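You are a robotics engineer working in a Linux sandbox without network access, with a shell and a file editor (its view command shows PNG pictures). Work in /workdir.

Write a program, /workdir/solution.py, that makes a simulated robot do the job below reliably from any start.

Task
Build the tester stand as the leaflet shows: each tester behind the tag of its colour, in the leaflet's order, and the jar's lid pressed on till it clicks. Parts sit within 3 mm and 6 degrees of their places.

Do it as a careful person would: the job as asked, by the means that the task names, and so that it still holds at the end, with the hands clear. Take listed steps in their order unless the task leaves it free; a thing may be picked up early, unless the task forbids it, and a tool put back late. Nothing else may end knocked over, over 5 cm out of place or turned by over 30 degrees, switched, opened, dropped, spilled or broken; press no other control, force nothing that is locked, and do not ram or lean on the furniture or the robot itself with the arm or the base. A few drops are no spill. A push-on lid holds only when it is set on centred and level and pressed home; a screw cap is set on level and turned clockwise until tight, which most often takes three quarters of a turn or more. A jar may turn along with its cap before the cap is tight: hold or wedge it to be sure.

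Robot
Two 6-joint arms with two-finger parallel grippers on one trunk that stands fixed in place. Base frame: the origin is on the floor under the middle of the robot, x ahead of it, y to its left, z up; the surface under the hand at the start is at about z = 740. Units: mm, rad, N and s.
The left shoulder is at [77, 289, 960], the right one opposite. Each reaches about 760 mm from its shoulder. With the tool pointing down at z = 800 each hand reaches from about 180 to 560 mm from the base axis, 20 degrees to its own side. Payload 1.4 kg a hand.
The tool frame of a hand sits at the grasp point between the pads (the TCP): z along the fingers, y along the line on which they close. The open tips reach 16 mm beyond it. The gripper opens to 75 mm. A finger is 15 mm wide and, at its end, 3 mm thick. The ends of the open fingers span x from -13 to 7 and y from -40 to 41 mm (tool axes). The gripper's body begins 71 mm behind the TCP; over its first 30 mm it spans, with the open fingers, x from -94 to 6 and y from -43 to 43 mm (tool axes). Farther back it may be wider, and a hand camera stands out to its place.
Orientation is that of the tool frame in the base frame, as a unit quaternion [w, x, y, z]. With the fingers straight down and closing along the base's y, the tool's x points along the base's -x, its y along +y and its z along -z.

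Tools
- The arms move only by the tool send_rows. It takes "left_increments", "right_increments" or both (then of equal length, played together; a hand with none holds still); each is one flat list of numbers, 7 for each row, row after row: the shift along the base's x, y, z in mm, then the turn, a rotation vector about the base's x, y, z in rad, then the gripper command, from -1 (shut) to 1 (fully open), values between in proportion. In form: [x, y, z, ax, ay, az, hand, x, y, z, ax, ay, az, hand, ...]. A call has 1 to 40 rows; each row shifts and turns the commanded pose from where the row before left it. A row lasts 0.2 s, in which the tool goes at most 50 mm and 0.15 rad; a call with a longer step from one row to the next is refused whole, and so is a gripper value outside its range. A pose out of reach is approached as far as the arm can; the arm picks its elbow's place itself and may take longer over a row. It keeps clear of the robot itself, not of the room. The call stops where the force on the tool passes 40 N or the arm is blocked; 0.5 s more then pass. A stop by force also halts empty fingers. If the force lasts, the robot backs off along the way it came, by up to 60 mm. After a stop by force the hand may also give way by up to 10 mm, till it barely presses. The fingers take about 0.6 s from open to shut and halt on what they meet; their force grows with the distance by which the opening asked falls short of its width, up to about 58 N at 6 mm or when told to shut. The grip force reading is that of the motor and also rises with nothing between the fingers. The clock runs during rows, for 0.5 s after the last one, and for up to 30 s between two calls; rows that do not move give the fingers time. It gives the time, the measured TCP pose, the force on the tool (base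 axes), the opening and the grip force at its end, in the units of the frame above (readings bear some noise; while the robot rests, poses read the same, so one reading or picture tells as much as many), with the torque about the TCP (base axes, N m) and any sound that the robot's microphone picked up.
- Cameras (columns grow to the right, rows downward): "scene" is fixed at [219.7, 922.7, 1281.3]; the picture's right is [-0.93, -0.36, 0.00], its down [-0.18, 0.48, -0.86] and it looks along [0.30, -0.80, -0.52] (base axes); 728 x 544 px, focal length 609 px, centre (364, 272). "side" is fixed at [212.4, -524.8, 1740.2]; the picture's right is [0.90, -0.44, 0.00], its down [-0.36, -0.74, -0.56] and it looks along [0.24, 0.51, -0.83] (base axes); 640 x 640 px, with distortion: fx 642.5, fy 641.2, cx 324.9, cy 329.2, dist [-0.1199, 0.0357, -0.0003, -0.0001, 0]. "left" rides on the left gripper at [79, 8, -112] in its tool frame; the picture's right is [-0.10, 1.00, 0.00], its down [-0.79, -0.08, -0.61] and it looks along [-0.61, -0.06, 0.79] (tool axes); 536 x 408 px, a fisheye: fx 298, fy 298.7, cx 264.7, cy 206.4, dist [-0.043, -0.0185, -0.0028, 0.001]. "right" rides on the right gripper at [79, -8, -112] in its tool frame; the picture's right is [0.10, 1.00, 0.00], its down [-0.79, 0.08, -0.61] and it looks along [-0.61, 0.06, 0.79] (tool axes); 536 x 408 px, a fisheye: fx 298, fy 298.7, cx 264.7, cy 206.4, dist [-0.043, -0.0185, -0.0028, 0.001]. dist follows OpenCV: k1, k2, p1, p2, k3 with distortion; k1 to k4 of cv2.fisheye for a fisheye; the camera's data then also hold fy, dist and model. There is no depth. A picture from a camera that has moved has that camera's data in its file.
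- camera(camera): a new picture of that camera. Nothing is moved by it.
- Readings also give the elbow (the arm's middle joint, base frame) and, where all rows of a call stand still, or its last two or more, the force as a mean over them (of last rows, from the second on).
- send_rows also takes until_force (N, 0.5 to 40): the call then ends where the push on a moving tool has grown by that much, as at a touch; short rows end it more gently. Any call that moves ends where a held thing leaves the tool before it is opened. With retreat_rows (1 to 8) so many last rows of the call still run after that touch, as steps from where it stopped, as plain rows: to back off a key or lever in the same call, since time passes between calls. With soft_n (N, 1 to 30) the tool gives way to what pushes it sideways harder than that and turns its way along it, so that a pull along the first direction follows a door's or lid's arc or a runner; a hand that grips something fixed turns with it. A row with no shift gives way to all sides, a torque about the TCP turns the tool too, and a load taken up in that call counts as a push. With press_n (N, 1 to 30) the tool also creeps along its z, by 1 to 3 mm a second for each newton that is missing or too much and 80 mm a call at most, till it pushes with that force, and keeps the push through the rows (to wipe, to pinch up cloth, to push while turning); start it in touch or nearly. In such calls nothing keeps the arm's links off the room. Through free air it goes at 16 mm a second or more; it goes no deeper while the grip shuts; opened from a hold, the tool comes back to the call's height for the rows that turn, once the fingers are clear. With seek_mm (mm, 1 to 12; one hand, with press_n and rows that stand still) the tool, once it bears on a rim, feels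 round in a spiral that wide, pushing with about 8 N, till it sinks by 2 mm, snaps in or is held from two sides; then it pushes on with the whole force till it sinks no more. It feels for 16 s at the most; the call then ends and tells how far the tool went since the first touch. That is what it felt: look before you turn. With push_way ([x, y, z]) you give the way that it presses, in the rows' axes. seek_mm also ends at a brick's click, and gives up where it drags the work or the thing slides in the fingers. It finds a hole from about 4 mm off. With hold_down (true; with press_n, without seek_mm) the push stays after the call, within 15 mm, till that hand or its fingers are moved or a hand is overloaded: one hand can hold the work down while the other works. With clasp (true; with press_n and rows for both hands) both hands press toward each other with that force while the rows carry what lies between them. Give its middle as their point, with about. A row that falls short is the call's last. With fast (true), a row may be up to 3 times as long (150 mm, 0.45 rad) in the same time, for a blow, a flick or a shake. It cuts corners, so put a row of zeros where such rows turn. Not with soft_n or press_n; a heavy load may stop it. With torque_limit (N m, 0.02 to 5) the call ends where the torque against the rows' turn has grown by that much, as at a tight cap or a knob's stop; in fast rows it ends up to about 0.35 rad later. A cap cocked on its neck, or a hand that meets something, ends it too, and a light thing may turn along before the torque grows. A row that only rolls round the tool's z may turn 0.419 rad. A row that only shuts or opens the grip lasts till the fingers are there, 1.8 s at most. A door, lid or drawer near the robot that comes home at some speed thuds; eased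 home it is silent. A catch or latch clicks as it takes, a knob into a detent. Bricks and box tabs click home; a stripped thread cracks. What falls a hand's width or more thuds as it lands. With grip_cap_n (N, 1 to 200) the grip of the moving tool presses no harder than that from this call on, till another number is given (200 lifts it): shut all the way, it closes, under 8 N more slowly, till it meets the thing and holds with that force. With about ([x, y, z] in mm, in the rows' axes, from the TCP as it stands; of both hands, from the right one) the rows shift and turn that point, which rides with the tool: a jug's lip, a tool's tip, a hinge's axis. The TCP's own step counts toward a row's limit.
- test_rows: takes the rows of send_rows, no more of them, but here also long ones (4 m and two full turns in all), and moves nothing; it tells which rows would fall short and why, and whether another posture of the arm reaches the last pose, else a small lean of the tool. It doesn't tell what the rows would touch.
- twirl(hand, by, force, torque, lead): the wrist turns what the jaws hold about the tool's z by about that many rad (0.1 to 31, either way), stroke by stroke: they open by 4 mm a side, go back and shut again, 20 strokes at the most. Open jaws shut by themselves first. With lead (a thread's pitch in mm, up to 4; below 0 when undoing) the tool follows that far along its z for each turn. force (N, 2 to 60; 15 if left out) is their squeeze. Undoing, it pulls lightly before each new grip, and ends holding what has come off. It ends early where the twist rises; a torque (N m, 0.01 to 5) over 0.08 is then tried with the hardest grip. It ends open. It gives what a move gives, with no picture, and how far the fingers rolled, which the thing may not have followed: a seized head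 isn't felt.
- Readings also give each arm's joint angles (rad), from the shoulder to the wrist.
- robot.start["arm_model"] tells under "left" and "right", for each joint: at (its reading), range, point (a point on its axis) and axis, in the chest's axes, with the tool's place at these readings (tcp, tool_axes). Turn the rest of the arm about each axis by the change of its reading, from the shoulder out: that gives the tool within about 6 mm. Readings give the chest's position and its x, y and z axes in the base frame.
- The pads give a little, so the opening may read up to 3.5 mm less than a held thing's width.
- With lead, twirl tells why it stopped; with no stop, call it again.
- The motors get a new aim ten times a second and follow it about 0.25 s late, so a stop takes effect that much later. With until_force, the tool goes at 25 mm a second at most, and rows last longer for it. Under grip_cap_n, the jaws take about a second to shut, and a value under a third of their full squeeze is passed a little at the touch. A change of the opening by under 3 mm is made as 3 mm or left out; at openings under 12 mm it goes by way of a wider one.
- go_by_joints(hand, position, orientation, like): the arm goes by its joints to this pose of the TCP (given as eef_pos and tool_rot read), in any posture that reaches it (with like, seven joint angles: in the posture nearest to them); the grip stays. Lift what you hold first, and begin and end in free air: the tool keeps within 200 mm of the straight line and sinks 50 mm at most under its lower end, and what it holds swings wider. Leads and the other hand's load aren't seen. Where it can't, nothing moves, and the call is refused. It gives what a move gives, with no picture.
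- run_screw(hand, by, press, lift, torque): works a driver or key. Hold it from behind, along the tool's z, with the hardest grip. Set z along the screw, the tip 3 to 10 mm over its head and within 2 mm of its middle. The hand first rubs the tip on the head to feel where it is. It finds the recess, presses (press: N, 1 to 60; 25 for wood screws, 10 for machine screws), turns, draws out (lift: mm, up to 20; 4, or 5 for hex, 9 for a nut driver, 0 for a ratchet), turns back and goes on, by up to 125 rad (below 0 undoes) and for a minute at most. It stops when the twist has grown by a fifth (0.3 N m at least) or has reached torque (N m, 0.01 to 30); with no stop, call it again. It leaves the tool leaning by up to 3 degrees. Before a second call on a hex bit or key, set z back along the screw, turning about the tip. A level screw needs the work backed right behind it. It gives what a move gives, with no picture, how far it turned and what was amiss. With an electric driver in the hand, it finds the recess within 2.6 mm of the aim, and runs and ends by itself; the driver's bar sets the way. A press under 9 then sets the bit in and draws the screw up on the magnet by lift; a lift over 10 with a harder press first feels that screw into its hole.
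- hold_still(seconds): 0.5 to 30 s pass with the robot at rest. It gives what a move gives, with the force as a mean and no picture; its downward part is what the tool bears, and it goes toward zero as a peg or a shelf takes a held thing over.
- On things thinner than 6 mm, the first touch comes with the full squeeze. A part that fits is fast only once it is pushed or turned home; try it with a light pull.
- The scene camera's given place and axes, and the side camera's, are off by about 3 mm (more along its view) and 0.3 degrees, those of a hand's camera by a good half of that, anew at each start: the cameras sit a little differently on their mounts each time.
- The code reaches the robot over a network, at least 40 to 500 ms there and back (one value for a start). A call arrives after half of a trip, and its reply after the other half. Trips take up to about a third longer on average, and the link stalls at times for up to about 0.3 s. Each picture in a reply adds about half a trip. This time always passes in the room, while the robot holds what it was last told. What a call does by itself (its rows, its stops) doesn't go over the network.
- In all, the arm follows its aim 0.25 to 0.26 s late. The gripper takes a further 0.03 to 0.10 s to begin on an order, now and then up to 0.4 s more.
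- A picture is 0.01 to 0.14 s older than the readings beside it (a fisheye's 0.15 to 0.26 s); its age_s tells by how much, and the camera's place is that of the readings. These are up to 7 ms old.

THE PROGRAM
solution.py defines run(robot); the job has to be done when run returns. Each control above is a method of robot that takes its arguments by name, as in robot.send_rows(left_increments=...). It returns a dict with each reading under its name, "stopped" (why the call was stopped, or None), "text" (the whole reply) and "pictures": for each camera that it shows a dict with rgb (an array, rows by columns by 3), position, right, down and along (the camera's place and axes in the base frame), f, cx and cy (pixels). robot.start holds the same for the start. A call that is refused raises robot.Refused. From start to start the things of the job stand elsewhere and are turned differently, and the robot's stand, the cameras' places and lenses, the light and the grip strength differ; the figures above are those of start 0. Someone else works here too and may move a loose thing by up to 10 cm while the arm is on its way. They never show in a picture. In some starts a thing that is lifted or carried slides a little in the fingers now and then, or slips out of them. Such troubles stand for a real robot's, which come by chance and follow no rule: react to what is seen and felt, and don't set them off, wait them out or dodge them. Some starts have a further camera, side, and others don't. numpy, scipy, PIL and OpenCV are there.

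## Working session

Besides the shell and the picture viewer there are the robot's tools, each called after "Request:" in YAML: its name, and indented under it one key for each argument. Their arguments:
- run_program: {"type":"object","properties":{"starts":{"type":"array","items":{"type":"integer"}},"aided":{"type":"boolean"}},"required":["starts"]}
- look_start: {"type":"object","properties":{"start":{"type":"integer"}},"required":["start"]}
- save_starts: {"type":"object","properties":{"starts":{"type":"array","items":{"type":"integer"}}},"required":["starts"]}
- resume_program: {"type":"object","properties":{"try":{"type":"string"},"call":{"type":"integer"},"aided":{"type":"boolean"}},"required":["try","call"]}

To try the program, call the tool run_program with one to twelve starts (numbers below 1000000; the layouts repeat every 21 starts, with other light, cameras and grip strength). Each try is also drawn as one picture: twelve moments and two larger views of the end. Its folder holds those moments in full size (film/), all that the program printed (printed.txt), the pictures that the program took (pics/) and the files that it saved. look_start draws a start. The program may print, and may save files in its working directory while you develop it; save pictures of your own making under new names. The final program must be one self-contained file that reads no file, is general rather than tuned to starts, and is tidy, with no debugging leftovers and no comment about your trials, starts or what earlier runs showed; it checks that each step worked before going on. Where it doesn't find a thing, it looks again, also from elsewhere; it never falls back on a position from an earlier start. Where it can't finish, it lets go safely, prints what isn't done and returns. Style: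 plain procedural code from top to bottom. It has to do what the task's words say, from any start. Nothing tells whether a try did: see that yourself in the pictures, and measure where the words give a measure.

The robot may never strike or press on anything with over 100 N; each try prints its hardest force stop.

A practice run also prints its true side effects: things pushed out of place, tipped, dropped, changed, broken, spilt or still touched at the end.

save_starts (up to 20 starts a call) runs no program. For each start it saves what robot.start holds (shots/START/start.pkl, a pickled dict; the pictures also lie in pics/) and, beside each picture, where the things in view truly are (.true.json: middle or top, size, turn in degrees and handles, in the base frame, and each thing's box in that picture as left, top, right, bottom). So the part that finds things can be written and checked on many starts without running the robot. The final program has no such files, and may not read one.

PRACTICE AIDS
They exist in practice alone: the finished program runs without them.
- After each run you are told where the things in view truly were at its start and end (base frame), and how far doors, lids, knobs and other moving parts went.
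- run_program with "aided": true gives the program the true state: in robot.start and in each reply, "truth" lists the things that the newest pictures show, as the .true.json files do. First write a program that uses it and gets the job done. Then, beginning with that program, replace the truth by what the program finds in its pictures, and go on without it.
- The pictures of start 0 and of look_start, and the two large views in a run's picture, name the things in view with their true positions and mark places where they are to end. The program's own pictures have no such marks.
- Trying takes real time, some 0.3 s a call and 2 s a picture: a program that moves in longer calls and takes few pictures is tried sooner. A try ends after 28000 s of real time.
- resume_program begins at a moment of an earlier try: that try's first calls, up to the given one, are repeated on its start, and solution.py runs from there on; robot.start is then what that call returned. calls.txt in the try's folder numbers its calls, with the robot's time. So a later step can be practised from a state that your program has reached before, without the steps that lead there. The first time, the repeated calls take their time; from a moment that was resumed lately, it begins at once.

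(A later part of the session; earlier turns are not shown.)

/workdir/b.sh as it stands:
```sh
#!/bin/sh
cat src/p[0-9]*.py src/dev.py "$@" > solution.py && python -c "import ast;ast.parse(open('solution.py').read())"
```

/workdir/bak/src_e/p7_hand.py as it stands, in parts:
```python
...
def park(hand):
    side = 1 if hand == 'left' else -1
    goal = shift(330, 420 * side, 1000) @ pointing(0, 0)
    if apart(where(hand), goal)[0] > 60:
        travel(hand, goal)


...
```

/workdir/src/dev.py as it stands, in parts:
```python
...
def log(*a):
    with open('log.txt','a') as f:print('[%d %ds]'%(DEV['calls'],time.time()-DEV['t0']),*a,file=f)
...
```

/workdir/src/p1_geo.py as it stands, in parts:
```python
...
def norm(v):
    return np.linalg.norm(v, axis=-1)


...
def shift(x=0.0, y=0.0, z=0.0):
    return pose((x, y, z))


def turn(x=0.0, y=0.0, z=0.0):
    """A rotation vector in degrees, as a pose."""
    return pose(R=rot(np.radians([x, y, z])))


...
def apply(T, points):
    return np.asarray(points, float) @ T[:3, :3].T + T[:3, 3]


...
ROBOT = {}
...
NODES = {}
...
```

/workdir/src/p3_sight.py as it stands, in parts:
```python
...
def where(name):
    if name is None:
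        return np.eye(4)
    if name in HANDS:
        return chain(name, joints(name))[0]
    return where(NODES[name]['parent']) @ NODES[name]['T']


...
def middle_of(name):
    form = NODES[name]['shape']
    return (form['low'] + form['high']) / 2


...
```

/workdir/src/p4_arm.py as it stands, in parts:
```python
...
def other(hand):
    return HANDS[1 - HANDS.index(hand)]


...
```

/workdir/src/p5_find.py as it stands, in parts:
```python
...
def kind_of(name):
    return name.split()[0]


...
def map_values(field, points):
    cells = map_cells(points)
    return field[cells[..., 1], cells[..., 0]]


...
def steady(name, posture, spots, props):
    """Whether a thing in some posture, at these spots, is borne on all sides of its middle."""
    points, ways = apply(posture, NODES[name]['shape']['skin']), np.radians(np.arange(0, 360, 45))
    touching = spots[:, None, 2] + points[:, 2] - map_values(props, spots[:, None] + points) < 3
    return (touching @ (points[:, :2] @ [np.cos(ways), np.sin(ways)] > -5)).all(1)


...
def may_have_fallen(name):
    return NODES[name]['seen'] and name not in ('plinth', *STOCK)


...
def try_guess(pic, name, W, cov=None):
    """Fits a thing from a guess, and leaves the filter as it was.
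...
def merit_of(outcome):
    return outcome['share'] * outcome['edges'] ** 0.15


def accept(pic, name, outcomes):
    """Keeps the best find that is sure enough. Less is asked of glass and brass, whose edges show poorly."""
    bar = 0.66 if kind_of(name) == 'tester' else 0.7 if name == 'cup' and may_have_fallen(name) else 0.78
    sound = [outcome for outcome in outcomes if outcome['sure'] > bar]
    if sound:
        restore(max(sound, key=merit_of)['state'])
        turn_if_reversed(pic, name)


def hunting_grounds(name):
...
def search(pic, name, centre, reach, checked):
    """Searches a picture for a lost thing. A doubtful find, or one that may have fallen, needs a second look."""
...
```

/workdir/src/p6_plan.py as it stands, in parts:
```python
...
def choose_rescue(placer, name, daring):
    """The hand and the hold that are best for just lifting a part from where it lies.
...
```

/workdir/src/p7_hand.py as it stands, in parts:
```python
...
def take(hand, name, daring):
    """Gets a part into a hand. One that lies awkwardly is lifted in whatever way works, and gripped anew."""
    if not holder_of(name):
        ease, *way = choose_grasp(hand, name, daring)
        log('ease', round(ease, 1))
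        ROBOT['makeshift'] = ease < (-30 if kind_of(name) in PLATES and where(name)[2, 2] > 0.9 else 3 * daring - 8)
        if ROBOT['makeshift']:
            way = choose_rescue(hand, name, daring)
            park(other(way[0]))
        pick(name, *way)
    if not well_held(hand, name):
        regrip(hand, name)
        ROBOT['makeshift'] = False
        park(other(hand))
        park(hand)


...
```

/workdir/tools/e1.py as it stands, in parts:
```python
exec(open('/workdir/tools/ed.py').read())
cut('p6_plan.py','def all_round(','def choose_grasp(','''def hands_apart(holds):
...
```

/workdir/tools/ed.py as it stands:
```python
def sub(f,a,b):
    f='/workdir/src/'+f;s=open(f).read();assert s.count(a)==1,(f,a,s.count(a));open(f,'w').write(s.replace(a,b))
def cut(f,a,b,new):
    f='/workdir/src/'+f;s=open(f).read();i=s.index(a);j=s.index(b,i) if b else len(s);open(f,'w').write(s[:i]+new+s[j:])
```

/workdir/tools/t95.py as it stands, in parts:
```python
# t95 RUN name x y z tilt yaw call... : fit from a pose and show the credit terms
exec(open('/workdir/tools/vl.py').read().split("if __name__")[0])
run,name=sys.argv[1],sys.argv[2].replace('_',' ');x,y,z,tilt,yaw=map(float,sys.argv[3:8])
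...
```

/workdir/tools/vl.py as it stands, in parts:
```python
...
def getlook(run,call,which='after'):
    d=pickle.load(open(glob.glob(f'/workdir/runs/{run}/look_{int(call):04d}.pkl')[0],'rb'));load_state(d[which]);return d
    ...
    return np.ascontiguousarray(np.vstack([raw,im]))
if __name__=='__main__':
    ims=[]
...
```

```bash
cd /workdir && python - <<'E'
exec(open('/workdir/tools/ed.py').read())
f='src/p5_find.py'
sub(f,"""    touching = spots[:, None, 2] + points[:, 2] - map_values(props, spots[:, None] + points) < 3
""","""    leeway = max(3, 0.035 * norm(np.ptp(NODES[name]['shape']['skin'], axis=0)))
    touching = spots[:, None, 2] + points[:, 2] - map_values(props, spots[:, None] + points) < leeway
""")
sub(f,'''    """Keeps the best find that is sure enough. Less is asked of glass and brass, whose edges show poorly."""
    bar = 0.66 if kind_of(name) == 'tester' else 0.7 if name == 'cup' and may_have_fallen(name) else 0.78
    sound = [outcome for outcome in outcomes if outcome['sure'] > bar]
''','''    """Keeps the best find that is sure enough.

    Less is asked of glass and brass, whose edges show poorly, and of a fallen thing that shows very many edges.
    """
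    bar = 0.66 if kind_of(name) == 'tester' else 0.7 if name == 'cup' and may_have_fallen(name) else 0.78
    sound = [outcome for outcome in outcomes if outcome['sure'] > bar
             or (may_have_fallen(name) and outcome['sure'] > 0.7 and merit_of(outcome) > 1.75)]
''')
sub('src/p7_hand.py',"""            way = choose_rescue(hand, name, daring)
            park(other(way[0]))
""","""            way = choose_rescue(hand, name, daring)
        if ROBOT['makeshift'] or daring:
            park(other(way[0]))
""")
E
grep -n "def sub" -A5 tools/ed.py; grep -n "def choose_grasp" -A22 src/p6_plan.py; ./b.sh
cat > tools/t96.py <<'E'
# t96 RUN name x y z tilt yaw call...
exec(open('/workdir/tools/vl.py').read().split("if __name__")[0])
run,name=sys.argv[1],sys.argv[2].replace('_',' ');x,y,z,tilt,yaw=map(float,sys.argv[3:8])
hints=None
for c in sys.argv[8:]:
    d=getlook(run,c);pic=dict(d['pic'])
    if hints is None:
        hints=[try_guess(pic,name,shift(x,y,z)@turn(z=yaw)@turn(y=lean)@turn(x=tilt)@shift(z=-8)) for lean in (-9,0,9)]
        hints=[h for h in hints if h['share']>0.64];print(c,[round(h['share'],2) for h in hints]);continue
    o=[try_guess(pic,name,h['pose'],h['cov']) for h in hints];accept(pic,name,o)
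    print(c,[(round(h['sure'],2),round(merit_of(h),2)) for h in o],'lost',NODES[name]['lost'],apply(where(name),middle_of(name)).round())
E
Q=1 python tools/t96.py 067_start57 step_1 277 88 765 180 -31 116 118 120 & Q=1 python tools/t96.py 067_start51 step_2 260 139 761 0 -85 253 255 257 260; wait
```

```text
1:def sub(f,a,b):
2-    f='/workdir/src/'+f;s=open(f).read();assert s.count(a)==1,(f,a,s.count(a));open(f,'w').write(s.replace(a,b))
3-def cut(f,a,b,new):
4-    f='/workdir/src/'+f;s=open(f).read();i=s.index(a);j=s.index(b,i) if b else len(s);open(f,'w').write(s[:i]+new+s[j:])
237:def choose_grasp(hand, name, daring):
238-    """The merit and the way of the best grasp for both picking and placing a part; daring shuffles the choice."""
239-    options = []
240-    for grasp, cost in grasps(kind_of(name)):
241-        at_pick, spin, aside = approach(hand, name, grasp, WIDTH[kind_of(name)])
242-        at_place = placing(hand, name, grasp)[0] if at_pick > -30 else -50
243-        score = min(at_pick, at_place) + 0.2 * max(at_pick, at_place) - cost + daring * RNG.normal()
244-        options.append((score, min(at_pick, at_place), hand, turn(z=spin) @ grasp, aside, WIDTH[kind_of(name)]))
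245-    return max(options, key=lambda option: option[0])[1:]
246-
247-
248-def choose_rescue(placer, name, daring):
249-    """The hand and the hold that are best for just lifting a part from where it lies.
250-
251-    A leaning plate allows a deeper hold. One from which the part cannot be stood up must leave room for the other hand.
252-    """
253-    kind, options, takers = kind_of(name), [], {hand: next_holds(name, hand, placer) for hand in HANDS}
254-    holds = [(grasp, WIDTH[kind], cost) for grasp, cost in grasps(kind)]
255-    if where(name)[2, 2] < 0.9:
256-        holds += [(grasp, width, 0) for grasp, width in floor_grasps(name) + face_grasps(name)]
257-        holds += [(grasp @ shift(z=6), width, -5) for grasp, width in floor_grasps(name) if kind in PLATES]
258-        holds += [(reversal(name) @ grasp, WIDTH[kind], cost) for grasp, cost in grasps(kind) if name == 'lid']
259-    elif kind == 'step':
116 [np.float64(0.86), np.float64(0.86), np.float64(0.89)]
118 [(np.float64(0.76), np.float64(1.69)), (np.float64(0.77), np.float64(1.71)), (np.float64(0.75), np.float64(1.65))] lost True [404. 137. 948.]
120 [(np.float64(0.77), np.float64(1.7)), (np.float64(0.78), np.float64(1.74)), (np.float64(0.63), np.float64(1.4))] lost False [276.  86. 761.]
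253 [np.float64(0.86), np.float64(0.86), np.float64(0.86)]
255 [(np.float64(0.75), np.float64(1.83)), (np.float64(0.75), np.float64(1.82)), (np.float64(0.75), np.float64(1.83))] lost True [329. 156. 947.]
257 [(np.float64(0.78), np.float64(1.89)), (np.float64(0.77), np.float64(1.89)), (np.float64(0.77), np.float64(1.88))] lost True [329. 156. 947.]
260 [(np.float64(0.76), np.float64(1.85)), (np.float64(0.76), np.float64(1.84)), (np.float64(0.76), np.float64(1.84))] lost True [329. 156. 947.]
Traceback (most recent call last):
  File "<stdin>", line 3, in <module>
  File "<string>", line 2, in sub
FileNotFoundError: [Errno 2] No such file or directory: '/workdir/src/src/p5_find.py'
```

```bash
cd /workdir && python - <<'E'
exec(open('/workdir/tools/ed.py').read())
f='p5_find.py'
sub(f,"""    touching = spots[:, None, 2] + points[:, 2] - map_values(props, spots[:, None] + points) < 3
""","""    leeway = max(3, 0.035 * norm(np.ptp(NODES[name]['shape']['skin'], axis=0)))
    touching = spots[:, None, 2] + points[:, 2] - map_values(props, spots[:, None] + points) < leeway
""")
sub(f,'''    """Keeps the best find that is sure enough. Less is asked of glass and brass, whose edges show poorly."""
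    bar = 0.66 if kind_of(name) == 'tester' else 0.7 if name == 'cup' and may_have_fallen(name) else 0.78
    sound = [outcome for outcome in outcomes if outcome['sure'] > bar]
''','''    """Keeps the best find that is sure enough.

    Less is asked of glass and brass, whose edges show poorly, and of a fallen thing that shows very many edges.
    """
    bar = 0.66 if kind_of(name) == 'tester' else 0.7 if name == 'cup' and may_have_fallen(name) else 0.78
    sound = [outcome for outcome in outcomes if outcome['sure'] > bar
             or (may_have_fallen(name) and outcome['sure'] > 0.7 and merit_of(outcome) > 1.68)]
''')
sub('p7_hand.py',"""            way = choose_rescue(hand, name, daring)
            park(other(way[0]))
""","""            way = choose_rescue(hand, name, daring)
        if ROBOT['makeshift'] or daring:
            park(other(way[0]))
""")
E
./b.sh
Q=1 python tools/t96.py 067_start57 step_1 277 88 765 180 -31 116 118 120 & Q=1 python tools/t96.py 067_start51 step_2 260 139 761 0 -85 253 255 257 260; wait
# all hand-camera guesses for fallen steps in the logs: merit, to see what a lower bar would let through
python - <<'E'
import glob,re
for f in sorted(glob.glob('/workdir/runs/06[5-7]_*/log.txt')+glob.glob('/workdir/runs/059_*/log.txt')):
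    out={};drop=False
    for l in open(f):
        if 'DROPPED' in l or 'slipped' in l:drop=True
        m=re.search(r'^\[(\d+).*guess (.*?) \[(.*?)\] (\S+) (\S+) (\S+) (\d+) (\d+)',l)
        if m and drop:
            sh,n,w=float(m[6]),int(m[7]),int(m[8]);sure=sh*min(1,n/max(.65*w,28))
            if .7<sure<=.78 and sh*n**.15>1.68:
                p=tuple(int(round(float(v)/15)*15) for v in m[3].split());out.setdefault((m[2],p),[]).append((int(m[1]),sh,n))
    for k,v in out.items():print(f.split('/')[3],k,len(v),v[0])
E
```

```text
116 [np.float64(0.86), np.float64(0.86), np.float64(0.89)]
118 [(np.float64(0.76), np.float64(1.69)), (np.float64(0.77), np.float64(1.71)), (np.float64(0.75), np.float64(1.65))] lost False [276.  86. 761.]
120 [(np.float64(0.77), np.float64(1.7)), (np.float64(0.78), np.float64(1.74)), (np.float64(0.74), np.float64(1.65))] lost False [276.  86. 761.]
253 [np.float64(0.86), np.float64(0.86), np.float64(0.86)]
255 [(np.float64(0.75), np.float64(1.83)), (np.float64(0.75), np.float64(1.82)), (np.float64(0.75), np.float64(1.83))] lost False [260. 140. 761.]
257 [(np.float64(0.77), np.float64(1.89)), (np.float64(0.77), np.float64(1.88)), (np.float64(0.77), np.float64(1.88))] lost False [260. 139. 761.]
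260 [(np.float64(0.76), np.float64(1.84)), (np.float64(0.76), np.float64(1.84)), (np.float64(0.76), np.float64(1.85))] lost False [260. 139. 761.]
059_start43 ('board', (585, 390, 765)) 1 (226, 0.77, 214)
059_start46 ('step 2', (240, 375, 765)) 2 (193, 0.78, 368)
059_start46 ('step 2', (240, 390, 765)) 1 (193, 0.77, 257)
067_start50 ('side 1', (555, 465, 825)) 1 (246, 0.78, 169)
067_start50 ('side 1', (570, 465, 810)) 2 (248, 0.73, 313)
067_start50 ('step 1', (300, 45, 750)) 8 (332, 0.77, 261)
067_start50 ('step 2', (405, 195, 780)) 1 (448, 0.87, 112)
067_start50 ('step 2', (405, 165, 780)) 1 (448, 0.9, 66)
067_start51 ('step 1', (330, -75, 750)) 2 (201, 0.71, 387)
067_start51 ('step 2', (255, 135, 765)) 7 (255, 0.75, 372)
067_start51 ('step 2', (255, 150, 765)) 2 (258, 0.76, 205)
067_start52 ('step 2', (360, 315, 765)) 1 (288, 0.75, 232)
067_start53 ('step 2', (345, 390, 750)) 3 (184, 0.78, 196)
067_start53 ('step 2', (360, 390, 750)) 3 (186, 0.78, 193)
067_start55 ('step 1', (435, 330, 765)) 2 (215, 0.72, 298)
067_start55 ('step 1', (435, 345, 765)) 4 (217, 0.78, 189)
067_start55 ('step 2', (240, 315, 750)) 3 (256, 0.71, 342)
067_start55 ('board', (465, 105, 930)) 1 (370, 0.78, 268)
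067_start55 ('board', (510, 15, 870)) 1 (373, 0.96, 47)
067_start56 ('step 1', (330, -15, 765)) 2 (307, 0.74, 298)
067_start56 ('step 2', (510, 105, 765)) 1 (383, 0.84, 117)
067_start56 ('step 2', (450, 90, 840)) 1 (401, 0.76, 241)
067_start57 ('step 1', (270, 90, 765)) 7 (128, 0.78, 194)
067_start57 ('step 1', (405, 435, 780)) 1 (149, 0.9, 170)
067_start57 ('step 1', (255, 90, 765)) 1 (161, 0.78, 192)
```

```bash
cd /workdir && for a in "067_start50 step 1 332" "067_start51 step 1 201" "067_start52 step 2 288" "067_start53 step 2 184" "067_start55 step 1 215" "067_start55 step 2 256" "067_start56 step 1 307" "067_start56 step 2 401" "059_start46 step 2 193"; do set -- $a; echo "== $a"; grep -E "guess $2 $3|PICK|TROUBLE" runs/$1/log.txt | sed -E 's/  +/ /g; s/^\[([0-9]+) [0-9]+s\]/\1/' | awk -v f=$4 '$1>=f' | awk '/PICK/{print; exit} {print}' | grep -E "PICK|TROUB| 0\.(7[1-9]|[89][0-9]?) [0-9]+ [0-9]+$" | awk '$(NF-1)>180 || /PICK/' | cut -c1-80 | awk 'NR<=3{print} {a[NR]=$0} END{if(NR>4)print "..",a[NR-1]; if(NR>3)print a[NR]}'; done
```

```text
== 067_start50 step 1 332
332 guess step 1 [303. 41. 756.] 28.0 -41.0 0.77 261 261
332 guess step 1 [303. 41. 756.] 28.0 -41.0 0.78 252 261
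334 guess step 1 [303. 41. 756.] 27.0 -41.0 0.77 281 281
.. 346 guess step 1 [303. 42. 757.] 27.0 -40.0 0.89 303 303
346 PICK left step 1 [ 0. 0. 19.] 10.0 48 4.0
== 067_start51 step 1 201
201 guess step 1 [333. -69. 748.] 0.0 -18.0 0.71 387 490
204 guess step 1 [333. -69. 748.] 0.0 -18.0 0.73 392 499
231 PICK left step 2 [ 0. 0. 22.5] 15.0 48 0.0
== 067_start52 step 2 288
288 guess step 2 [358. 312. 763.] 91.0 -55.0 0.91 241 247
288 guess step 2 [358. 312. 762.] 91.0 125.0 0.75 232 238
288 guess step 2 [348. 316. 774.] 88.0 -56.0 0.86 185 191
.. 289 guess step 2 [358. 312. 764.] 91.0 -55.0 0.88 246 253
290 PICK left step 2 [-45. 2. 8.] 90.0 16 0.0
== 067_start53 step 2 184
184 guess step 2 [352. 390. 757.] 166.0 -76.0 0.78 196 196
184 guess step 2 [352. 391. 756.] 166.0 104.0 0.78 197 197
184 guess step 2 [352. 391. 756.] 13.0 -76.0 0.87 305 305
.. 186 guess step 2 [353. 391. 756.] 14.0 -77.0 0.85 302 302
186 PICK left step 2 [ 0. 0. 22.5] 15.0 48 0.0
== 067_start55 step 1 215
215 guess step 1 [435. 337. 759.] 1.0 -88.0 0.89 301 301
215 guess step 1 [435. 337. 759.] 180.0 -87.0 0.85 195 195
215 guess step 1 [435. 337. 759.] 180.0 92.0 0.85 196 196
.. 217 guess step 1 [434. 338. 760.] 1.0 -87.0 0.85 285 285
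217 PICK left step 1 [ 0. 0. 19.] 25.0 48 0.0
== 067_start55 step 2 256
256 guess step 2 [242. 317. 749.] 0.0 105.0 0.83 545 561
256 guess step 2 [242. 317. 749.] 0.0 105.0 0.83 545 561
256 guess step 2 [242. 317. 749.] 0.0 105.0 0.83 545 561
.. 256 guess step 2 [242. 317. 749.] 0.0 105.0 0.82 545 561
257 PICK left step 2 [ 7.5 -14. 21.99] 30.0 20 0.0
== 067_start56 step 1 307
307 guess step 1 [336. -9. 760.] 28.0 -54.0 0.74 298 298
307 guess step 1 [336. -9. 760.] 28.0 -54.0 0.74 298 298
310 guess step 1 [332. 15. 765.] 32.0 -55.0 0.72 183 183
.. 312 guess step 1 [337. -13. 757.] 29.0 126.0 0.71 223 225
312 PICK left step 1 [ 0. 0. 19.] 15.0 48 4.0
== 067_start56 step 2 401
401 guess step 2 [446. 87. 833.] 176.0 -49.0 0.76 241 278
== 059_start46 step 2 193
193 guess step 2 [246. 378. 765.] 89.0 -86.0 0.84 234 245
193 guess step 2 [246. 378. 765.] 89.0 94.0 0.82 234 247
193 guess step 2 [246. 378. 765.] 90.0 94.0 0.78 368 379
.. 195 guess step 2 [246. 379. 764.] 90.0 93.0 0.79 492 495
196 PICK left step 2 [-45. -2. 8.] 90.0 16 0.0
```

```bash
cd /workdir && python - <<'E'
exec(open('/workdir/tools/ed.py').read())
f='p5_find.py'
sub(f,"and of a fallen thing that shows very many edges.","and of a fallen step that shows very many edges.")
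sub(f,"""    bar = 0.66 if kind_of(name) == 'tester' else 0.7 if name == 'cup' and may_have_fallen(name) else 0.78
    sound = [outcome for outcome in outcomes if outcome['sure'] > bar
             or (may_have_fallen(name) and outcome['sure'] > 0.7 and merit_of(outcome) > 1.68)]
""","""    kind, fallen = kind_of(name), may_have_fallen(name)
    bar = 0.66 if kind == 'tester' else 0.7 if kind == 'cup' and fallen else 0.78
    sound = [outcome for outcome in outcomes if outcome['sure'] > bar
             or (kind == 'step' and fallen and outcome['sure'] > 0.7 and merit_of(outcome) > 1.68)]
""")
E
./b.sh; Q=1 python tools/t96.py 067_start51 step_2 260 139 761 0 -85 253 255
cp -r src bak/src_o; python tools/rel.py; cp solution.py bak/rel_4.py; wc solution.py; grep -nE "log\(|checkpoint|pickle|open\(|DROPPED|start [0-9]" solution.py | head; head -30 solution.py; md5sum solution.py
```

```text
253 [np.float64(0.86), np.float64(0.86), np.float64(0.86)]
255 [(np.float64(0.75), np.float64(1.83)), (np.float64(0.75), np.float64(1.82)), (np.float64(0.75), np.float64(1.83))] lost False [260. 140. 761.]
unused []
2468 lines; long: []
  2468  15186 113049 solution.py
569:    return np.log(colour + 10.0)
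1409:    light = np.median(np.log(colours_at(pic, 0.5, project(pic, apply(V, face))).mean(-1) + 3), axis=1)
"""Builds the tester stand.

Every thing has a 3D model whose edges are fitted to the pictures. One Kalman
filter holds the poses of the things, of the cameras and the errors of the
arms' joints. The arms are soft, so they are driven as springs: a command is
the wanted joint angle, plus the joint's lag, plus what a wanted push needs.

Units are mm, N and rad; angles written as plain numbers are degrees.
"""
import itertools
import re

import cv2
import numpy as np
from scipy.spatial import ConvexHull
from scipy.spatial.transform import Rotation

TABLE, LEAFLET = 740.0, 720.0
HANDS = ('left', 'right')
COLOURS = ('red', 'orange', 'yellow', 'green', 'blue', 'purple')
UP = np.array([0.0, 0.0, 1.0])
RNG = np.random.default_rng(0)


# ---------------------------------------------------------------- geometry

def norm(v):
    return np.linalg.norm(v, axis=-1)


d88ae2f132a1cabf1ad51d3c604ff1dd  solution.py
```

Request:
run_program:
  starts: [112,113,114,115,116,117,118,119,120,121,122,123]

```text
start 112: the program ran to its end; ended at 1406 s after 731 calls; force stops 0; side effects: none; picture: runs/068_start112/film.png
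truly, at the start (base frame, mm): pink stone plinth middle [472.0, 35.0, 750.0], turned 121.0 degrees; stepped side middle [582.0, 401.0, 825.0], turned 4.0 degrees; stepped side middle [625.0, 404.0, 825.0], turned 4.0 degrees; wooden step middle [404.0, 332.0, 754.0], turned -86.0 degrees; wooden step middle [479.0, 338.0, 754.0], turned -86.0 degrees; name board middle [541.0, 342.0, 778.0], turned -86.0 degrees; red scent tag middle [485.0, -230.0, 763.0], turned -93.0 degrees; red tester middle [594.0, -306.0, 784.0], turned -93.0 degrees; orange scent tag middle [476.0, -370.0, 763.0], turned -93.0 degrees; orange tester middle [658.0, -240.0, 784.0], turned -93.0 degrees; yellow scent tag middle [445.0, -227.0, 763.0], turned -93.0 degrees; yellow tester middle [654.0, -310.0, 784.0], turned -93.0 degrees; green scent tag middle [480.0, -300.0, 763.0], turned -93.0 degrees; green tester middle [590.0, -376.0, 784.0], turned -93.0 degrees; blue scent tag middle [436.0, -367.0, 763.0], turned -93.0 degrees; blue tester middle [650.0, -380.0, 784.0], turned -93.0 degrees
truly, at the end (base frame, mm): pink stone plinth middle [411.0, 24.0, 750.0], turned -34.0 degrees; stepped side middle [505.0, -6.0, 825.0], turned -34.0 degrees; stepped side middle [348.0, 101.0, 825.0], turned -34.0 degrees; wooden step middle [406.0, 19.0, 798.0], turned -34.0 degrees; wooden step middle [435.0, 60.0, 832.0], turned -34.0 degrees; name board middle [454.0, 89.0, 905.0], turned -34.0 degrees; red scent tag middle [378.0, 79.0, 846.0], turned -34.0 degrees; red tester middle [391.0, 99.0, 864.0], turned -43.0 degrees; orange scent tag middle [426.0, 47.0, 846.0], turned -34.0 degrees; orange tester middle [439.0, 67.0, 864.0], turned -44.0 degrees; yellow scent tag middle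 [474.0, 15.0, 846.0], turned -34.0 degrees; yellow tester middle [487.0, 34.0, 864.0], turned -54.0 degrees; green scent tag middle [350.0, 38.0, 812.0], turned -34.0 degrees; green tester middle [362.0, 57.0, 830.0], turned -35.0 degrees; blue scent tag middle [398.0, 6.0, 812.0], turned -34.0 degrees; blue tester middle [411.0, 25.0, 830.0], turned -42.0 degrees
The tester stand is built.

start 113: the program ran to its end; ended at 1691 s after 772 calls; force stops 0; side effects: none; picture: runs/068_start113/film.png
truly, at the start (base frame, mm): pink stone plinth middle [536.0, 120.0, 750.0], turned 100.0 degrees; stepped side middle [617.0, 469.0, 825.0], turned -4.0 degrees; stepped side middle [660.0, 466.0, 825.0], turned -4.0 degrees; wooden step middle [430.0, 427.0, 754.0], turned -94.0 degrees; wooden step middle [506.0, 422.0, 754.0], turned -94.0 degrees; name board middle [568.0, 417.0, 778.0], turned -94.0 degrees; red scent tag middle [476.0, -118.0, 763.0], turned -91.0 degrees; red tester middle [589.0, -190.0, 784.0], turned -91.0 degrees; orange scent tag middle [474.0, -257.0, 763.0], turned -91.0 degrees; orange tester middle [650.0, -121.0, 784.0], turned -91.0 degrees; yellow scent tag middle [436.0, -117.0, 763.0], turned -91.0 degrees; yellow tester middle [649.0, -191.0, 784.0], turned -91.0 degrees; green scent tag middle [475.0, -188.0, 763.0], turned -91.0 degrees; green tester middle [588.0, -259.0, 784.0], turned -91.0 degrees; blue scent tag middle [434.0, -257.0, 763.0], turned -91.0 degrees; blue tester middle [648.0, -261.0, 784.0], turned -91.0 degrees
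truly, at the end (base frame, mm): pink stone plinth middle [402.0, 124.0, 750.0], turned -34.0 degrees; stepped side middle [495.0, 93.0, 825.0], turned -34.0 degrees; stepped side middle [338.0, 200.0, 825.0], turned -34.0 degrees; wooden step middle [426.0, 159.0, 832.0], turned -34.0 degrees; wooden step middle [397.0, 117.0, 798.0], turned -34.0 degrees; name board middle [445.0, 188.0, 905.0], turned -34.0 degrees; red scent tag middle [369.0, 179.0, 846.0], turned -34.0 degrees; red tester middle [381.0, 197.0, 864.0], turned -47.0 degrees; orange scent tag middle [417.0, 146.0, 846.0], turned -34.0 degrees; orange tester middle [430.0, 165.0, 864.0], turned -56.0 degrees; yellow scent tag middle [465.0, 114.0, 846.0], turned -34.0 degrees; yellow tester middle [478.0, 133.0, 864.0], turned -44.0 degrees; green scent tag middle [340.0, 136.0, 812.0], turned -34.0 degrees; green tester middle [352.0, 156.0, 830.0], turned -38.0 degrees; blue scent tag middle [387.0, 104.0, 812.0], turned -34.0 degrees; blue tester middle [401.0, 124.0, 830.0], turned -45.0 degrees
Trying again, as the fingers missed the plinth.
Trying again, as the fingers missed the side 1.
The tester stand is built.

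start 114: the program ran to its end; ended at 1180 s after 634 calls; force stops 0; side effects: none; picture: runs/068_start114/film.png
truly, at the start (base frame, mm): pink stone plinth middle [527.0, 28.0, 750.0], turned -41.0 degrees; stepped side middle [583.0, 449.0, 825.0], turned 9.0 degrees; stepped side middle [625.0, 456.0, 825.0], turned 9.0 degrees; wooden step middle [410.0, 367.0, 754.0], turned -81.0 degrees; wooden step middle [485.0, 378.0, 754.0], turned -81.0 degrees; name board middle [547.0, 388.0, 778.0], turned -81.0 degrees; red scent tag middle [465.0, -205.0, 763.0], turned -90.0 degrees; red tester middle [579.0, -275.0, 784.0], turned -90.0 degrees; orange scent tag middle [465.0, -345.0, 763.0], turned -90.0 degrees; orange tester middle [639.0, -205.0, 784.0], turned -90.0 degrees; yellow scent tag middle [425.0, -205.0, 763.0], turned -90.0 degrees; yellow tester middle [639.0, -275.0, 784.0], turned -90.0 degrees; green scent tag middle [465.0, -275.0, 763.0], turned -90.0 degrees; green tester middle [579.0, -345.0, 784.0], turned -90.0 degrees; blue scent tag middle [425.0, -345.0, 763.0], turned -90.0 degrees; blue tester middle [639.0, -345.0, 784.0], turned -90.0 degrees
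truly, at the end (base frame, mm): pink stone plinth middle [410.0, 40.0, 750.0], turned -38.0 degrees; stepped side middle [502.0, 3.0, 825.0], turned -38.0 degrees; stepped side middle [352.0, 121.0, 825.0], turned -38.0 degrees; wooden step middle [436.0, 74.0, 832.0], turned -38.0 degrees; wooden step middle [405.0, 34.0, 798.0], turned -38.0 degrees; name board middle [458.0, 102.0, 905.0], turned -38.0 degrees; red scent tag middle [380.0, 97.0, 846.0], turned -38.0 degrees; red tester middle [395.0, 116.0, 864.0], turned -42.0 degrees; orange scent tag middle [427.0, 62.0, 846.0], turned -38.0 degrees; orange tester middle [441.0, 80.0, 864.0], turned -43.0 degrees; yellow scent tag middle [472.0, 26.0, 846.0], turned -38.0 degrees; yellow tester middle [487.0, 44.0, 864.0], turned -42.0 degrees; green scent tag middle [349.0, 57.0, 812.0], turned -38.0 degrees; green tester middle [363.0, 76.0, 830.0], turned -33.0 degrees; blue scent tag middle [395.0, 21.0, 812.0], turned -38.0 degrees; blue tester middle [410.0, 40.0, 830.0], turned -40.0 degrees
The tester stand is built.

start 115: the program ran to its end; ended at 1266 s after 725 calls; force stops 0; side effects: none; picture: runs/068_start115/film.png
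truly, at the start (base frame, mm): pink stone plinth middle [485.0, 118.0, 750.0], turned -2.0 degrees; stepped side middle [621.0, 481.0, 825.0], turned 2.0 degrees; stepped side middle [664.0, 483.0, 825.0], turned 2.0 degrees; wooden step middle [441.0, 419.0, 754.0], turned -88.0 degrees; wooden step middle [516.0, 422.0, 754.0], turned -88.0 degrees; name board middle [578.0, 425.0, 778.0], turned -88.0 degrees; red scent tag middle [469.0, -136.0, 763.0], turned -91.0 degrees; red tester middle [582.0, -208.0, 784.0], turned -91.0 degrees; orange scent tag middle [467.0, -276.0, 763.0], turned -91.0 degrees; orange tester middle [643.0, -139.0, 784.0], turned -91.0 degrees; yellow scent tag middle [429.0, -135.0, 763.0], turned -91.0 degrees; yellow tester middle [642.0, -209.0, 784.0], turned -91.0 degrees; green scent tag middle [468.0, -206.0, 763.0], turned -91.0 degrees; green tester middle [581.0, -278.0, 784.0], turned -91.0 degrees; blue scent tag middle [427.0, -275.0, 763.0], turned -91.0 degrees; blue tester middle [641.0, -279.0, 784.0], turned -91.0 degrees
truly, at the end (base frame, mm): pink stone plinth middle [397.0, 116.0, 750.0], turned -44.0 degrees; stepped side middle [484.0, 70.0, 825.0], turned -44.0 degrees; stepped side middle [348.0, 202.0, 825.0], turned -44.0 degrees; wooden step middle [391.0, 111.0, 798.0], turned -44.0 degrees; wooden step middle [427.0, 147.0, 832.0], turned -44.0 degrees; name board middle [451.0, 172.0, 905.0], turned -44.0 degrees; red scent tag middle [373.0, 175.0, 846.0], turned -44.0 degrees; red tester middle [390.0, 191.0, 864.0], turned -56.0 degrees; orange scent tag middle [416.0, 135.0, 846.0], turned -44.0 degrees; orange tester middle [432.0, 152.0, 864.0], turned -55.0 degrees; yellow scent tag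 middle [458.0, 95.0, 846.0], turned -44.0 degrees; yellow tester middle [474.0, 112.0, 864.0], turned -55.0 degrees; green scent tag middle [338.0, 139.0, 812.0], turned -44.0 degrees; green tester middle [354.0, 155.0, 830.0], turned -36.0 degrees; blue scent tag middle [380.0, 99.0, 812.0], turned -44.0 degrees; blue tester middle [396.0, 116.0, 830.0], turned -43.0 degrees
Trying again, as the plinth is not where it was.
Trying again, as the fingers missed the plinth.
The tester stand is built.

start 116: the program ran to its end; ended at 1166 s after 625 calls; force stops 0; side effects: none; picture: runs/068_start116/film.png
truly, at the start (base frame, mm): pink stone plinth middle [542.0, 142.0, 750.0], turned -96.0 degrees; stepped side middle [620.0, 476.0, 825.0], turned -3.0 degrees; stepped side middle [663.0, 474.0, 825.0], turned -3.0 degrees; wooden step middle [307.0, 339.0, 748.0], turned -69.0 degrees; wooden step middle [475.0, 415.0, 754.0], turned -83.0 degrees; name board middle [572.0, 423.0, 778.0], turned -93.0 degrees; red scent tag middle [469.0, -129.0, 763.0], turned -91.0 degrees; red tester middle [582.0, -202.0, 784.0], turned -91.0 degrees; orange scent tag middle [466.0, -269.0, 763.0], turned -91.0 degrees; orange tester middle [643.0, -133.0, 784.0], turned -91.0 degrees; yellow scent tag middle [429.0, -129.0, 763.0], turned -91.0 degrees; yellow tester middle [642.0, -203.0, 784.0], turned -91.0 degrees; green scent tag middle [468.0, -199.0, 763.0], turned -91.0 degrees; green tester middle [580.0, -272.0, 784.0], turned -91.0 degrees; blue scent tag middle [426.0, -269.0, 763.0], turned -91.0 degrees; blue tester middle [640.0, -273.0, 784.0], turned -91.0 degrees
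truly, at the end (base frame, mm): pink stone plinth middle [403.0, 109.0, 750.0], turned -49.0 degrees; stepped side middle [486.0, 55.0, 825.0], turned -49.0 degrees; stepped side middle [362.0, 199.0, 825.0], turned -49.0 degrees; wooden step middle [436.0, 137.0, 832.0], turned -49.0 degrees; wooden step middle [397.0, 105.0, 798.0], turned -49.0 degrees; name board middle [461.0, 160.0, 905.0], turned -49.0 degrees; red scent tag middle [385.0, 170.0, 846.0], turned -49.0 degrees; red tester middle [403.0, 186.0, 864.0], turned -59.0 degrees; orange scent tag middle [423.0, 126.0, 846.0], turned -49.0 degrees; orange tester middle [441.0, 142.0, 864.0], turned -58.0 degrees; yellow scent tag middle [461.0, 83.0, 846.0], turned -49.0 degrees; yellow tester middle [478.0, 97.0, 864.0], turned -57.0 degrees; green scent tag middle [347.0, 137.0, 812.0], turned -49.0 degrees; green tester middle [364.0, 153.0, 830.0], turned -39.0 degrees; blue scent tag middle [385.0, 94.0, 812.0], turned -49.0 degrees; blue tester middle [403.0, 110.0, 830.0], turned -44.0 degrees
Trying again, as the step 1 is not where it was.
The tester stand is built.

start 117: the program ran to its end; ended at 1264 s after 679 calls; force stops 0; side effects: none; picture: runs/068_start117/film.png
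truly, at the start (base frame, mm): pink stone plinth middle [479.0, 122.0, 750.0], turned -58.0 degrees; stepped side middle [578.0, 504.0, 825.0], turned -4.0 degrees; stepped side middle [620.0, 501.0, 825.0], turned -4.0 degrees; wooden step middle [391.0, 462.0, 754.0], turned -94.0 degrees; wooden step middle [467.0, 456.0, 754.0], turned -94.0 degrees; name board middle [529.0, 452.0, 778.0], turned -94.0 degrees; red scent tag middle [484.0, -121.0, 763.0], turned -91.0 degrees; red tester middle [596.0, -194.0, 784.0], turned -91.0 degrees; orange scent tag middle [481.0, -261.0, 763.0], turned -91.0 degrees; orange tester middle [658.0, -125.0, 784.0], turned -91.0 degrees; yellow scent tag middle [444.0, -121.0, 763.0], turned -91.0 degrees; yellow tester middle [656.0, -195.0, 784.0], turned -91.0 degrees; green scent tag middle [482.0, -191.0, 763.0], turned -91.0 degrees; green tester middle [595.0, -264.0, 784.0], turned -91.0 degrees; blue scent tag middle [441.0, -261.0, 763.0], turned -91.0 degrees; blue tester middle [655.0, -265.0, 784.0], turned -91.0 degrees
truly, at the end (base frame, mm): pink stone plinth middle [400.0, 138.0, 750.0], turned -45.0 degrees; stepped side middle [487.0, 91.0, 825.0], turned -45.0 degrees; stepped side middle [352.0, 225.0, 825.0], turned -45.0 degrees; wooden step middle [395.0, 133.0, 798.0], turned -45.0 degrees; wooden step middle [430.0, 169.0, 832.0], turned -45.0 degrees; name board middle [454.0, 194.0, 905.0], turned -45.0 degrees; red scent tag middle [378.0, 198.0, 846.0], turned -45.0 degrees; red tester middle [394.0, 214.0, 864.0], turned -45.0 degrees; orange scent tag middle [419.0, 157.0, 846.0], turned -45.0 degrees; orange tester middle [435.0, 173.0, 864.0], turned -55.0 degrees; yellow scent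 tag middle [460.0, 116.0, 846.0], turned -45.0 degrees; yellow tester middle [477.0, 133.0, 864.0], turned -56.0 degrees; green scent tag middle [342.0, 162.0, 812.0], turned -44.0 degrees; green tester middle [359.0, 178.0, 830.0], turned -37.0 degrees; blue scent tag middle [383.0, 121.0, 812.0], turned -45.0 degrees; blue tester middle [400.0, 138.0, 830.0], turned -43.0 degrees
Trying again, as the lid is not where it was.
The tester stand is built.

start 118: the program ran to its end; ended at 1567 s after 804 calls; force stops 0; side effects: none; picture: runs/068_start118/film.png
truly, at the start (base frame, mm): pink stone plinth middle [481.0, 27.0, 750.0], turned 179.0 degrees; stepped side middle [633.0, 417.0, 825.0], turned 0.0 degrees; stepped side middle [676.0, 417.0, 825.0], turned 0.0 degrees; wooden step middle [291.0, 267.0, 748.0], turned 105.0 degrees; wooden step middle [526.0, 363.0, 754.0], turned -90.0 degrees; name board middle [588.0, 362.0, 778.0], turned -90.0 degrees; red scent tag middle [475.0, -214.0, 763.0], turned -92.0 degrees; red tester middle [586.0, -289.0, 784.0], turned -92.0 degrees; orange scent tag middle [469.0, -354.0, 763.0], turned -92.0 degrees; orange tester middle [648.0, -221.0, 784.0], turned -92.0 degrees; yellow scent tag middle [435.0, -213.0, 763.0], turned -92.0 degrees; yellow tester middle [646.0, -291.0, 784.0], turned -92.0 degrees; green scent tag middle [472.0, -284.0, 763.0], turned -92.0 degrees; green tester middle [583.0, -359.0, 784.0], turned -92.0 degrees; blue scent tag middle [429.0, -353.0, 763.0], turned -92.0 degrees; blue tester middle [643.0, -361.0, 784.0], turned -92.0 degrees
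truly, at the end (base frame, mm): pink stone plinth middle [403.0, 22.0, 750.0], turned -52.0 degrees; stepped side middle [483.0, -36.0, 825.0], turned -52.0 degrees; stepped side middle [367.0, 114.0, 825.0], turned -52.0 degrees; wooden step middle [437.0, 48.0, 832.0], turned -52.0 degrees; wooden step middle [397.0, 17.0, 798.0], turned -52.0 degrees; name board middle [465.0, 70.0, 905.0], turned -52.0 degrees; red scent tag middle [389.0, 84.0, 846.0], turned -52.0 degrees; red tester middle [407.0, 98.0, 864.0], turned -57.0 degrees; orange scent tag middle [425.0, 38.0, 846.0], turned -52.0 degrees; orange tester middle [443.0, 53.0, 864.0], turned -59.0 degrees; yellow scent tag middle [460.0, -8.0, 846.0], turned -52.0 degrees; yellow tester middle [479.0, 6.0, 864.0], turned -58.0 degrees; green scent tag middle [349.0, 52.0, 812.0], turned -52.0 degrees; green tester middle [368.0, 67.0, 830.0], turned -33.0 degrees; blue scent tag middle [385.0, 7.0, 812.0], turned -52.0 degrees; blue tester middle [404.0, 21.0, 830.0], turned -43.0 degrees
Trying again, as the fingers missed the plinth.
Trying again, as the cup slipped out of the fingers.
The tester stand is built.

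start 119: the program ran to its end; ended at 1418 s after 820 calls; force stops 0; side effects: none; picture: runs/068_start119/film.png
truly, at the start (base frame, mm): pink stone plinth middle [557.0, 97.0, 750.0], turned -170.0 degrees; stepped side middle [610.0, 440.0, 825.0], turned 0.0 degrees; stepped side middle [653.0, 440.0, 825.0], turned 0.0 degrees; wooden step middle [309.0, 270.0, 748.0], turned 87.0 degrees; wooden step middle [503.0, 385.0, 754.0], turned -90.0 degrees; name board middle [565.0, 385.0, 778.0], turned -90.0 degrees; red scent tag middle [469.0, -157.0, 763.0], turned -92.0 degrees; red tester middle [581.0, -230.0, 784.0], turned -92.0 degrees; orange scent tag middle [464.0, -296.0, 763.0], turned -92.0 degrees; orange tester middle [643.0, -162.0, 784.0], turned -92.0 degrees; yellow scent tag middle [429.0, -155.0, 763.0], turned -92.0 degrees; yellow tester middle [640.0, -232.0, 784.0], turned -92.0 degrees; green scent tag middle [467.0, -226.0, 763.0], turned -92.0 degrees; green tester middle [578.0, -300.0, 784.0], turned -92.0 degrees; blue scent tag middle [424.0, -295.0, 763.0], turned -92.0 degrees; blue tester middle [638.0, -302.0, 784.0], turned -92.0 degrees
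truly, at the end (base frame, mm): pink stone plinth middle [414.0, 67.0, 750.0], turned -55.0 degrees; stepped side middle [491.0, 5.0, 825.0], turned -55.0 degrees; stepped side middle [382.0, 161.0, 825.0], turned -55.0 degrees; wooden step middle [408.0, 62.0, 798.0], turned -55.0 degrees; wooden step middle [449.0, 91.0, 832.0], turned -55.0 degrees; name board middle [478.0, 112.0, 905.0], turned -55.0 degrees; red scent tag middle [403.0, 130.0, 846.0], turned -55.0 degrees; red tester middle [422.0, 143.0, 864.0], turned -62.0 degrees; orange scent tag middle [436.0, 83.0, 846.0], turned -55.0 degrees; orange tester middle [455.0, 95.0, 864.0], turned -61.0 degrees; yellow scent tag middle [469.0, 35.0, 846.0], turned -55.0 degrees; yellow tester middle [489.0, 48.0, 864.0], turned -59.0 degrees; green scent tag middle [361.0, 100.0, 812.0], turned -55.0 degrees; green tester middle [380.0, 113.0, 830.0], turned -44.0 degrees; blue scent tag middle [395.0, 53.0, 812.0], turned -55.0 degrees; blue tester middle [414.0, 66.0, 830.0], turned -46.0 degrees
Trying again, as the tag blue does not go in.
Trying again, as the tag purple does not go in.
Trying again, as the jar is not where it was.
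The tester stand is built.

start 120: the program ran to its end; ended at 1160 s after 615 calls; force stops 0; side effects: none; picture: runs/068_start120/film.png
truly, at the start (base frame, mm): pink stone plinth middle [497.0, 123.0, 750.0], turned -92.0 degrees; stepped side middle [623.0, 492.0, 825.0], turned 1.0 degrees; stepped side middle [666.0, 493.0, 825.0], turned 1.0 degrees; wooden step middle [442.0, 433.0, 754.0], turned -89.0 degrees; wooden step middle [518.0, 435.0, 754.0], turned -89.0 degrees; name board middle [580.0, 436.0, 778.0], turned -89.0 degrees; red scent tag middle [481.0, -107.0, 763.0], turned -93.0 degrees; red tester middle [591.0, -183.0, 784.0], turned -93.0 degrees; orange scent tag middle [473.0, -247.0, 763.0], turned -93.0 degrees; orange tester middle [655.0, -116.0, 784.0], turned -93.0 degrees; yellow scent tag middle [441.0, -105.0, 763.0], turned -93.0 degrees; yellow tester middle [651.0, -186.0, 784.0], turned -93.0 degrees; green scent tag middle [477.0, -177.0, 763.0], turned -93.0 degrees; green tester middle [587.0, -253.0, 784.0], turned -93.0 degrees; blue scent tag middle [433.0, -245.0, 763.0], turned -93.0 degrees; blue tester middle [647.0, -256.0, 784.0], turned -93.0 degrees
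truly, at the end (base frame, mm): pink stone plinth middle [390.0, 115.0, 750.0], turned -54.0 degrees; stepped side middle [469.0, 54.0, 825.0], turned -54.0 degrees; stepped side middle [357.0, 208.0, 825.0], turned -54.0 degrees; wooden step middle [384.0, 110.0, 798.0], turned -54.0 degrees; wooden step middle [425.0, 140.0, 832.0], turned -54.0 degrees; name board middle [453.0, 161.0, 905.0], turned -54.0 degrees; red scent tag middle [378.0, 177.0, 846.0], turned -54.0 degrees; red tester middle [397.0, 191.0, 864.0], turned -63.0 degrees; orange scent tag middle [412.0, 130.0, 846.0], turned -54.0 degrees; orange tester middle [432.0, 144.0, 864.0], turned -71.0 degrees; yellow scent tag middle [446.0, 84.0, 846.0], turned -54.0 degrees; yellow tester middle [466.0, 97.0, 864.0], turned -72.0 degrees; green scent tag middle [337.0, 147.0, 812.0], turned -54.0 degrees; green tester middle [356.0, 162.0, 830.0], turned -42.0 degrees; blue scent tag middle [372.0, 100.0, 812.0], turned -54.0 degrees; blue tester middle [390.0, 115.0, 830.0], turned -48.0 degrees
The tester stand is built.

start 121: the program ran to its end; ended at 1317 s after 716 calls; force stops 0; side effects: none; picture: runs/068_start121/film.png
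truly, at the start (base frame, mm): pink stone plinth middle [496.0, 30.0, 750.0], turned 154.0 degrees; stepped side middle [607.0, 430.0, 825.0], turned 3.0 degrees; stepped side middle [650.0, 432.0, 825.0], turned 3.0 degrees; wooden step middle [312.0, 345.0, 748.0], turned -85.0 degrees; wooden step middle [502.0, 370.0, 754.0], turned -87.0 degrees; name board middle [564.0, 373.0, 778.0], turned -87.0 degrees; red scent tag middle [473.0, -222.0, 763.0], turned -88.0 degrees; red tester middle [589.0, -287.0, 784.0], turned -88.0 degrees; orange scent tag middle [478.0, -362.0, 763.0], turned -88.0 degrees; orange tester middle [647.0, -215.0, 784.0], turned -88.0 degrees; yellow scent tag middle [433.0, -224.0, 763.0], turned -88.0 degrees; yellow tester middle [649.0, -285.0, 784.0], turned -88.0 degrees; green scent tag middle [475.0, -292.0, 763.0], turned -88.0 degrees; green tester middle [592.0, -357.0, 784.0], turned -88.0 degrees; blue scent tag middle [438.0, -363.0, 763.0], turned -88.0 degrees; blue tester middle [652.0, -355.0, 784.0], turned -88.0 degrees
truly, at the end (base frame, mm): pink stone plinth middle [411.0, 21.0, 750.0], turned -53.0 degrees; stepped side middle [491.0, -38.0, 825.0], turned -53.0 degrees; stepped side middle [376.0, 113.0, 825.0], turned -53.0 degrees; wooden step middle [445.0, 47.0, 832.0], turned -52.0 degrees; wooden step middle [405.0, 16.0, 798.0], turned -53.0 degrees; name board middle [473.0, 69.0, 905.0], turned -53.0 degrees; red scent tag middle [397.0, 83.0, 846.0], turned -52.0 degrees; red tester middle [416.0, 97.0, 864.0], turned -54.0 degrees; orange scent tag middle [433.0, 37.0, 846.0], turned -52.0 degrees; orange tester middle [452.0, 51.0, 864.0], turned -54.0 degrees; yellow scent tag middle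 [468.0, -9.0, 846.0], turned -52.0 degrees; yellow tester middle [487.0, 5.0, 864.0], turned -52.0 degrees; green scent tag middle [357.0, 52.0, 812.0], turned -53.0 degrees; green tester middle [375.0, 66.0, 830.0], turned -33.0 degrees; blue scent tag middle [393.0, 6.0, 812.0], turned -52.0 degrees; blue tester middle [412.0, 21.0, 830.0], turned -41.0 degrees
The tester stand is built.

start 122: the program ran to its end; ended at 1266 s after 689 calls; force stops 0; side effects: none; picture: runs/068_start122/film.png
truly, at the start (base frame, mm): pink stone plinth middle [512.0, 90.0, 750.0], turned -39.0 degrees; stepped side middle [616.0, 443.0, 825.0], turned -2.0 degrees; stepped side middle [659.0, 441.0, 825.0], turned -2.0 degrees; wooden step middle [431.0, 395.0, 754.0], turned -92.0 degrees; wooden step middle [507.0, 392.0, 754.0], turned -92.0 degrees; name board middle [569.0, 390.0, 778.0], turned -92.0 degrees; red scent tag middle [465.0, -155.0, 763.0], turned -90.0 degrees; red tester middle [579.0, -225.0, 784.0], turned -90.0 degrees; orange scent tag middle [465.0, -295.0, 763.0], turned -90.0 degrees; orange tester middle [639.0, -155.0, 784.0], turned -90.0 degrees; yellow scent tag middle [425.0, -155.0, 763.0], turned -90.0 degrees; yellow tester middle [639.0, -225.0, 784.0], turned -90.0 degrees; green scent tag middle [465.0, -225.0, 763.0], turned -90.0 degrees; green tester middle [579.0, -295.0, 784.0], turned -90.0 degrees; blue scent tag middle [425.0, -295.0, 763.0], turned -90.0 degrees; blue tester middle [639.0, -295.0, 784.0], turned -90.0 degrees
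truly, at the end (base frame, mm): pink stone plinth middle [390.0, 88.0, 750.0], turned -36.0 degrees; stepped side middle [483.0, 54.0, 825.0], turned -36.0 degrees; stepped side middle [329.0, 166.0, 825.0], turned -36.0 degrees; wooden step middle [415.0, 123.0, 832.0], turned -36.0 degrees; wooden step middle [385.0, 82.0, 798.0], turned -36.0 degrees; name board middle [436.0, 151.0, 905.0], turned -36.0 degrees; red scent tag middle [359.0, 144.0, 846.0], turned -36.0 degrees; red tester middle [373.0, 163.0, 864.0], turned -43.0 degrees; orange scent tag middle [406.0, 110.0, 846.0], turned -36.0 degrees; orange tester middle [420.0, 129.0, 864.0], turned -54.0 degrees; yellow scent tag middle [453.0, 76.0, 846.0], turned -36.0 degrees; yellow tester middle [467.0, 94.0, 864.0], turned -41.0 degrees; green scent tag middle [329.0, 103.0, 812.0], turned -36.0 degrees; green tester middle [342.0, 122.0, 830.0], turned -34.0 degrees; blue scent tag middle [376.0, 68.0, 812.0], turned -36.0 degrees; blue tester middle [390.0, 88.0, 830.0], turned -41.0 degrees
Trying again, as the fingers missed the plinth.
Trying again, as the step 2 has shifted.
The tester stand is built.

start 123: the program ran to its end; ended at 1642 s after 875 calls; force stops 0; side effects: none; picture: runs/068_start123/film.png
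truly, at the start (base frame, mm): pink stone plinth middle [490.0, 180.0, 750.0], turned -161.0 degrees; stepped side middle [632.0, 526.0, 825.0], turned 0.0 degrees; stepped side middle [675.0, 526.0, 825.0], turned 0.0 degrees; wooden step middle [448.0, 472.0, 754.0], turned -90.0 degrees; wooden step middle [524.0, 472.0, 754.0], turned -90.0 degrees; name board middle [586.0, 471.0, 778.0], turned -90.0 degrees; red scent tag middle [465.0, -115.0, 763.0], turned -85.0 degrees; red tester middle [585.0, -175.0, 784.0], turned -85.0 degrees; orange scent tag middle [477.0, -254.0, 763.0], turned -85.0 degrees; orange tester middle [639.0, -100.0, 784.0], turned -85.0 degrees; yellow scent tag middle [425.0, -118.0, 763.0], turned -85.0 degrees; yellow tester middle [644.0, -170.0, 784.0], turned -85.0 degrees; green scent tag middle [471.0, -184.0, 763.0], turned -85.0 degrees; green tester middle [590.0, -245.0, 784.0], turned -85.0 degrees; blue scent tag middle [437.0, -257.0, 763.0], turned -85.0 degrees; blue tester middle [650.0, -240.0, 784.0], turned -85.0 degrees
truly, at the end (base frame, mm): pink stone plinth middle [388.0, 142.0, 750.0], turned -48.0 degrees; stepped side middle [472.0, 89.0, 825.0], turned -49.0 degrees; stepped side middle [346.0, 232.0, 825.0], turned -49.0 degrees; wooden step middle [420.0, 170.0, 832.0], turned -49.0 degrees; wooden step middle [382.0, 137.0, 798.0], turned -48.0 degrees; name board middle [446.0, 194.0, 905.0], turned -49.0 degrees; red scent tag middle [369.0, 203.0, 846.0], turned -49.0 degrees; red tester middle [387.0, 218.0, 864.0], turned -43.0 degrees; orange scent tag middle [408.0, 160.0, 846.0], turned -49.0 degrees; orange tester middle [425.0, 175.0, 864.0], turned -46.0 degrees; yellow scent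 tag middle [446.0, 116.0, 846.0], turned -49.0 degrees; yellow tester middle [464.0, 131.0, 864.0], turned -51.0 degrees; green scent tag middle [332.0, 170.0, 812.0], turned -48.0 degrees; green tester middle [349.0, 184.0, 830.0], turned -33.0 degrees; blue scent tag middle [370.0, 126.0, 812.0], turned -48.0 degrees; blue tester middle [387.0, 142.0, 830.0], turned -37.0 degrees
Trying again, as the fingers missed the plinth.
Trying again, as the step 1 slipped out of the fingers.
Trying again, as the step 2 slipped out of the fingers.
Trying again, as the board has slid in the fingers.
Trying again, as the fingers missed the tester orange.
The tester stand is built.
```

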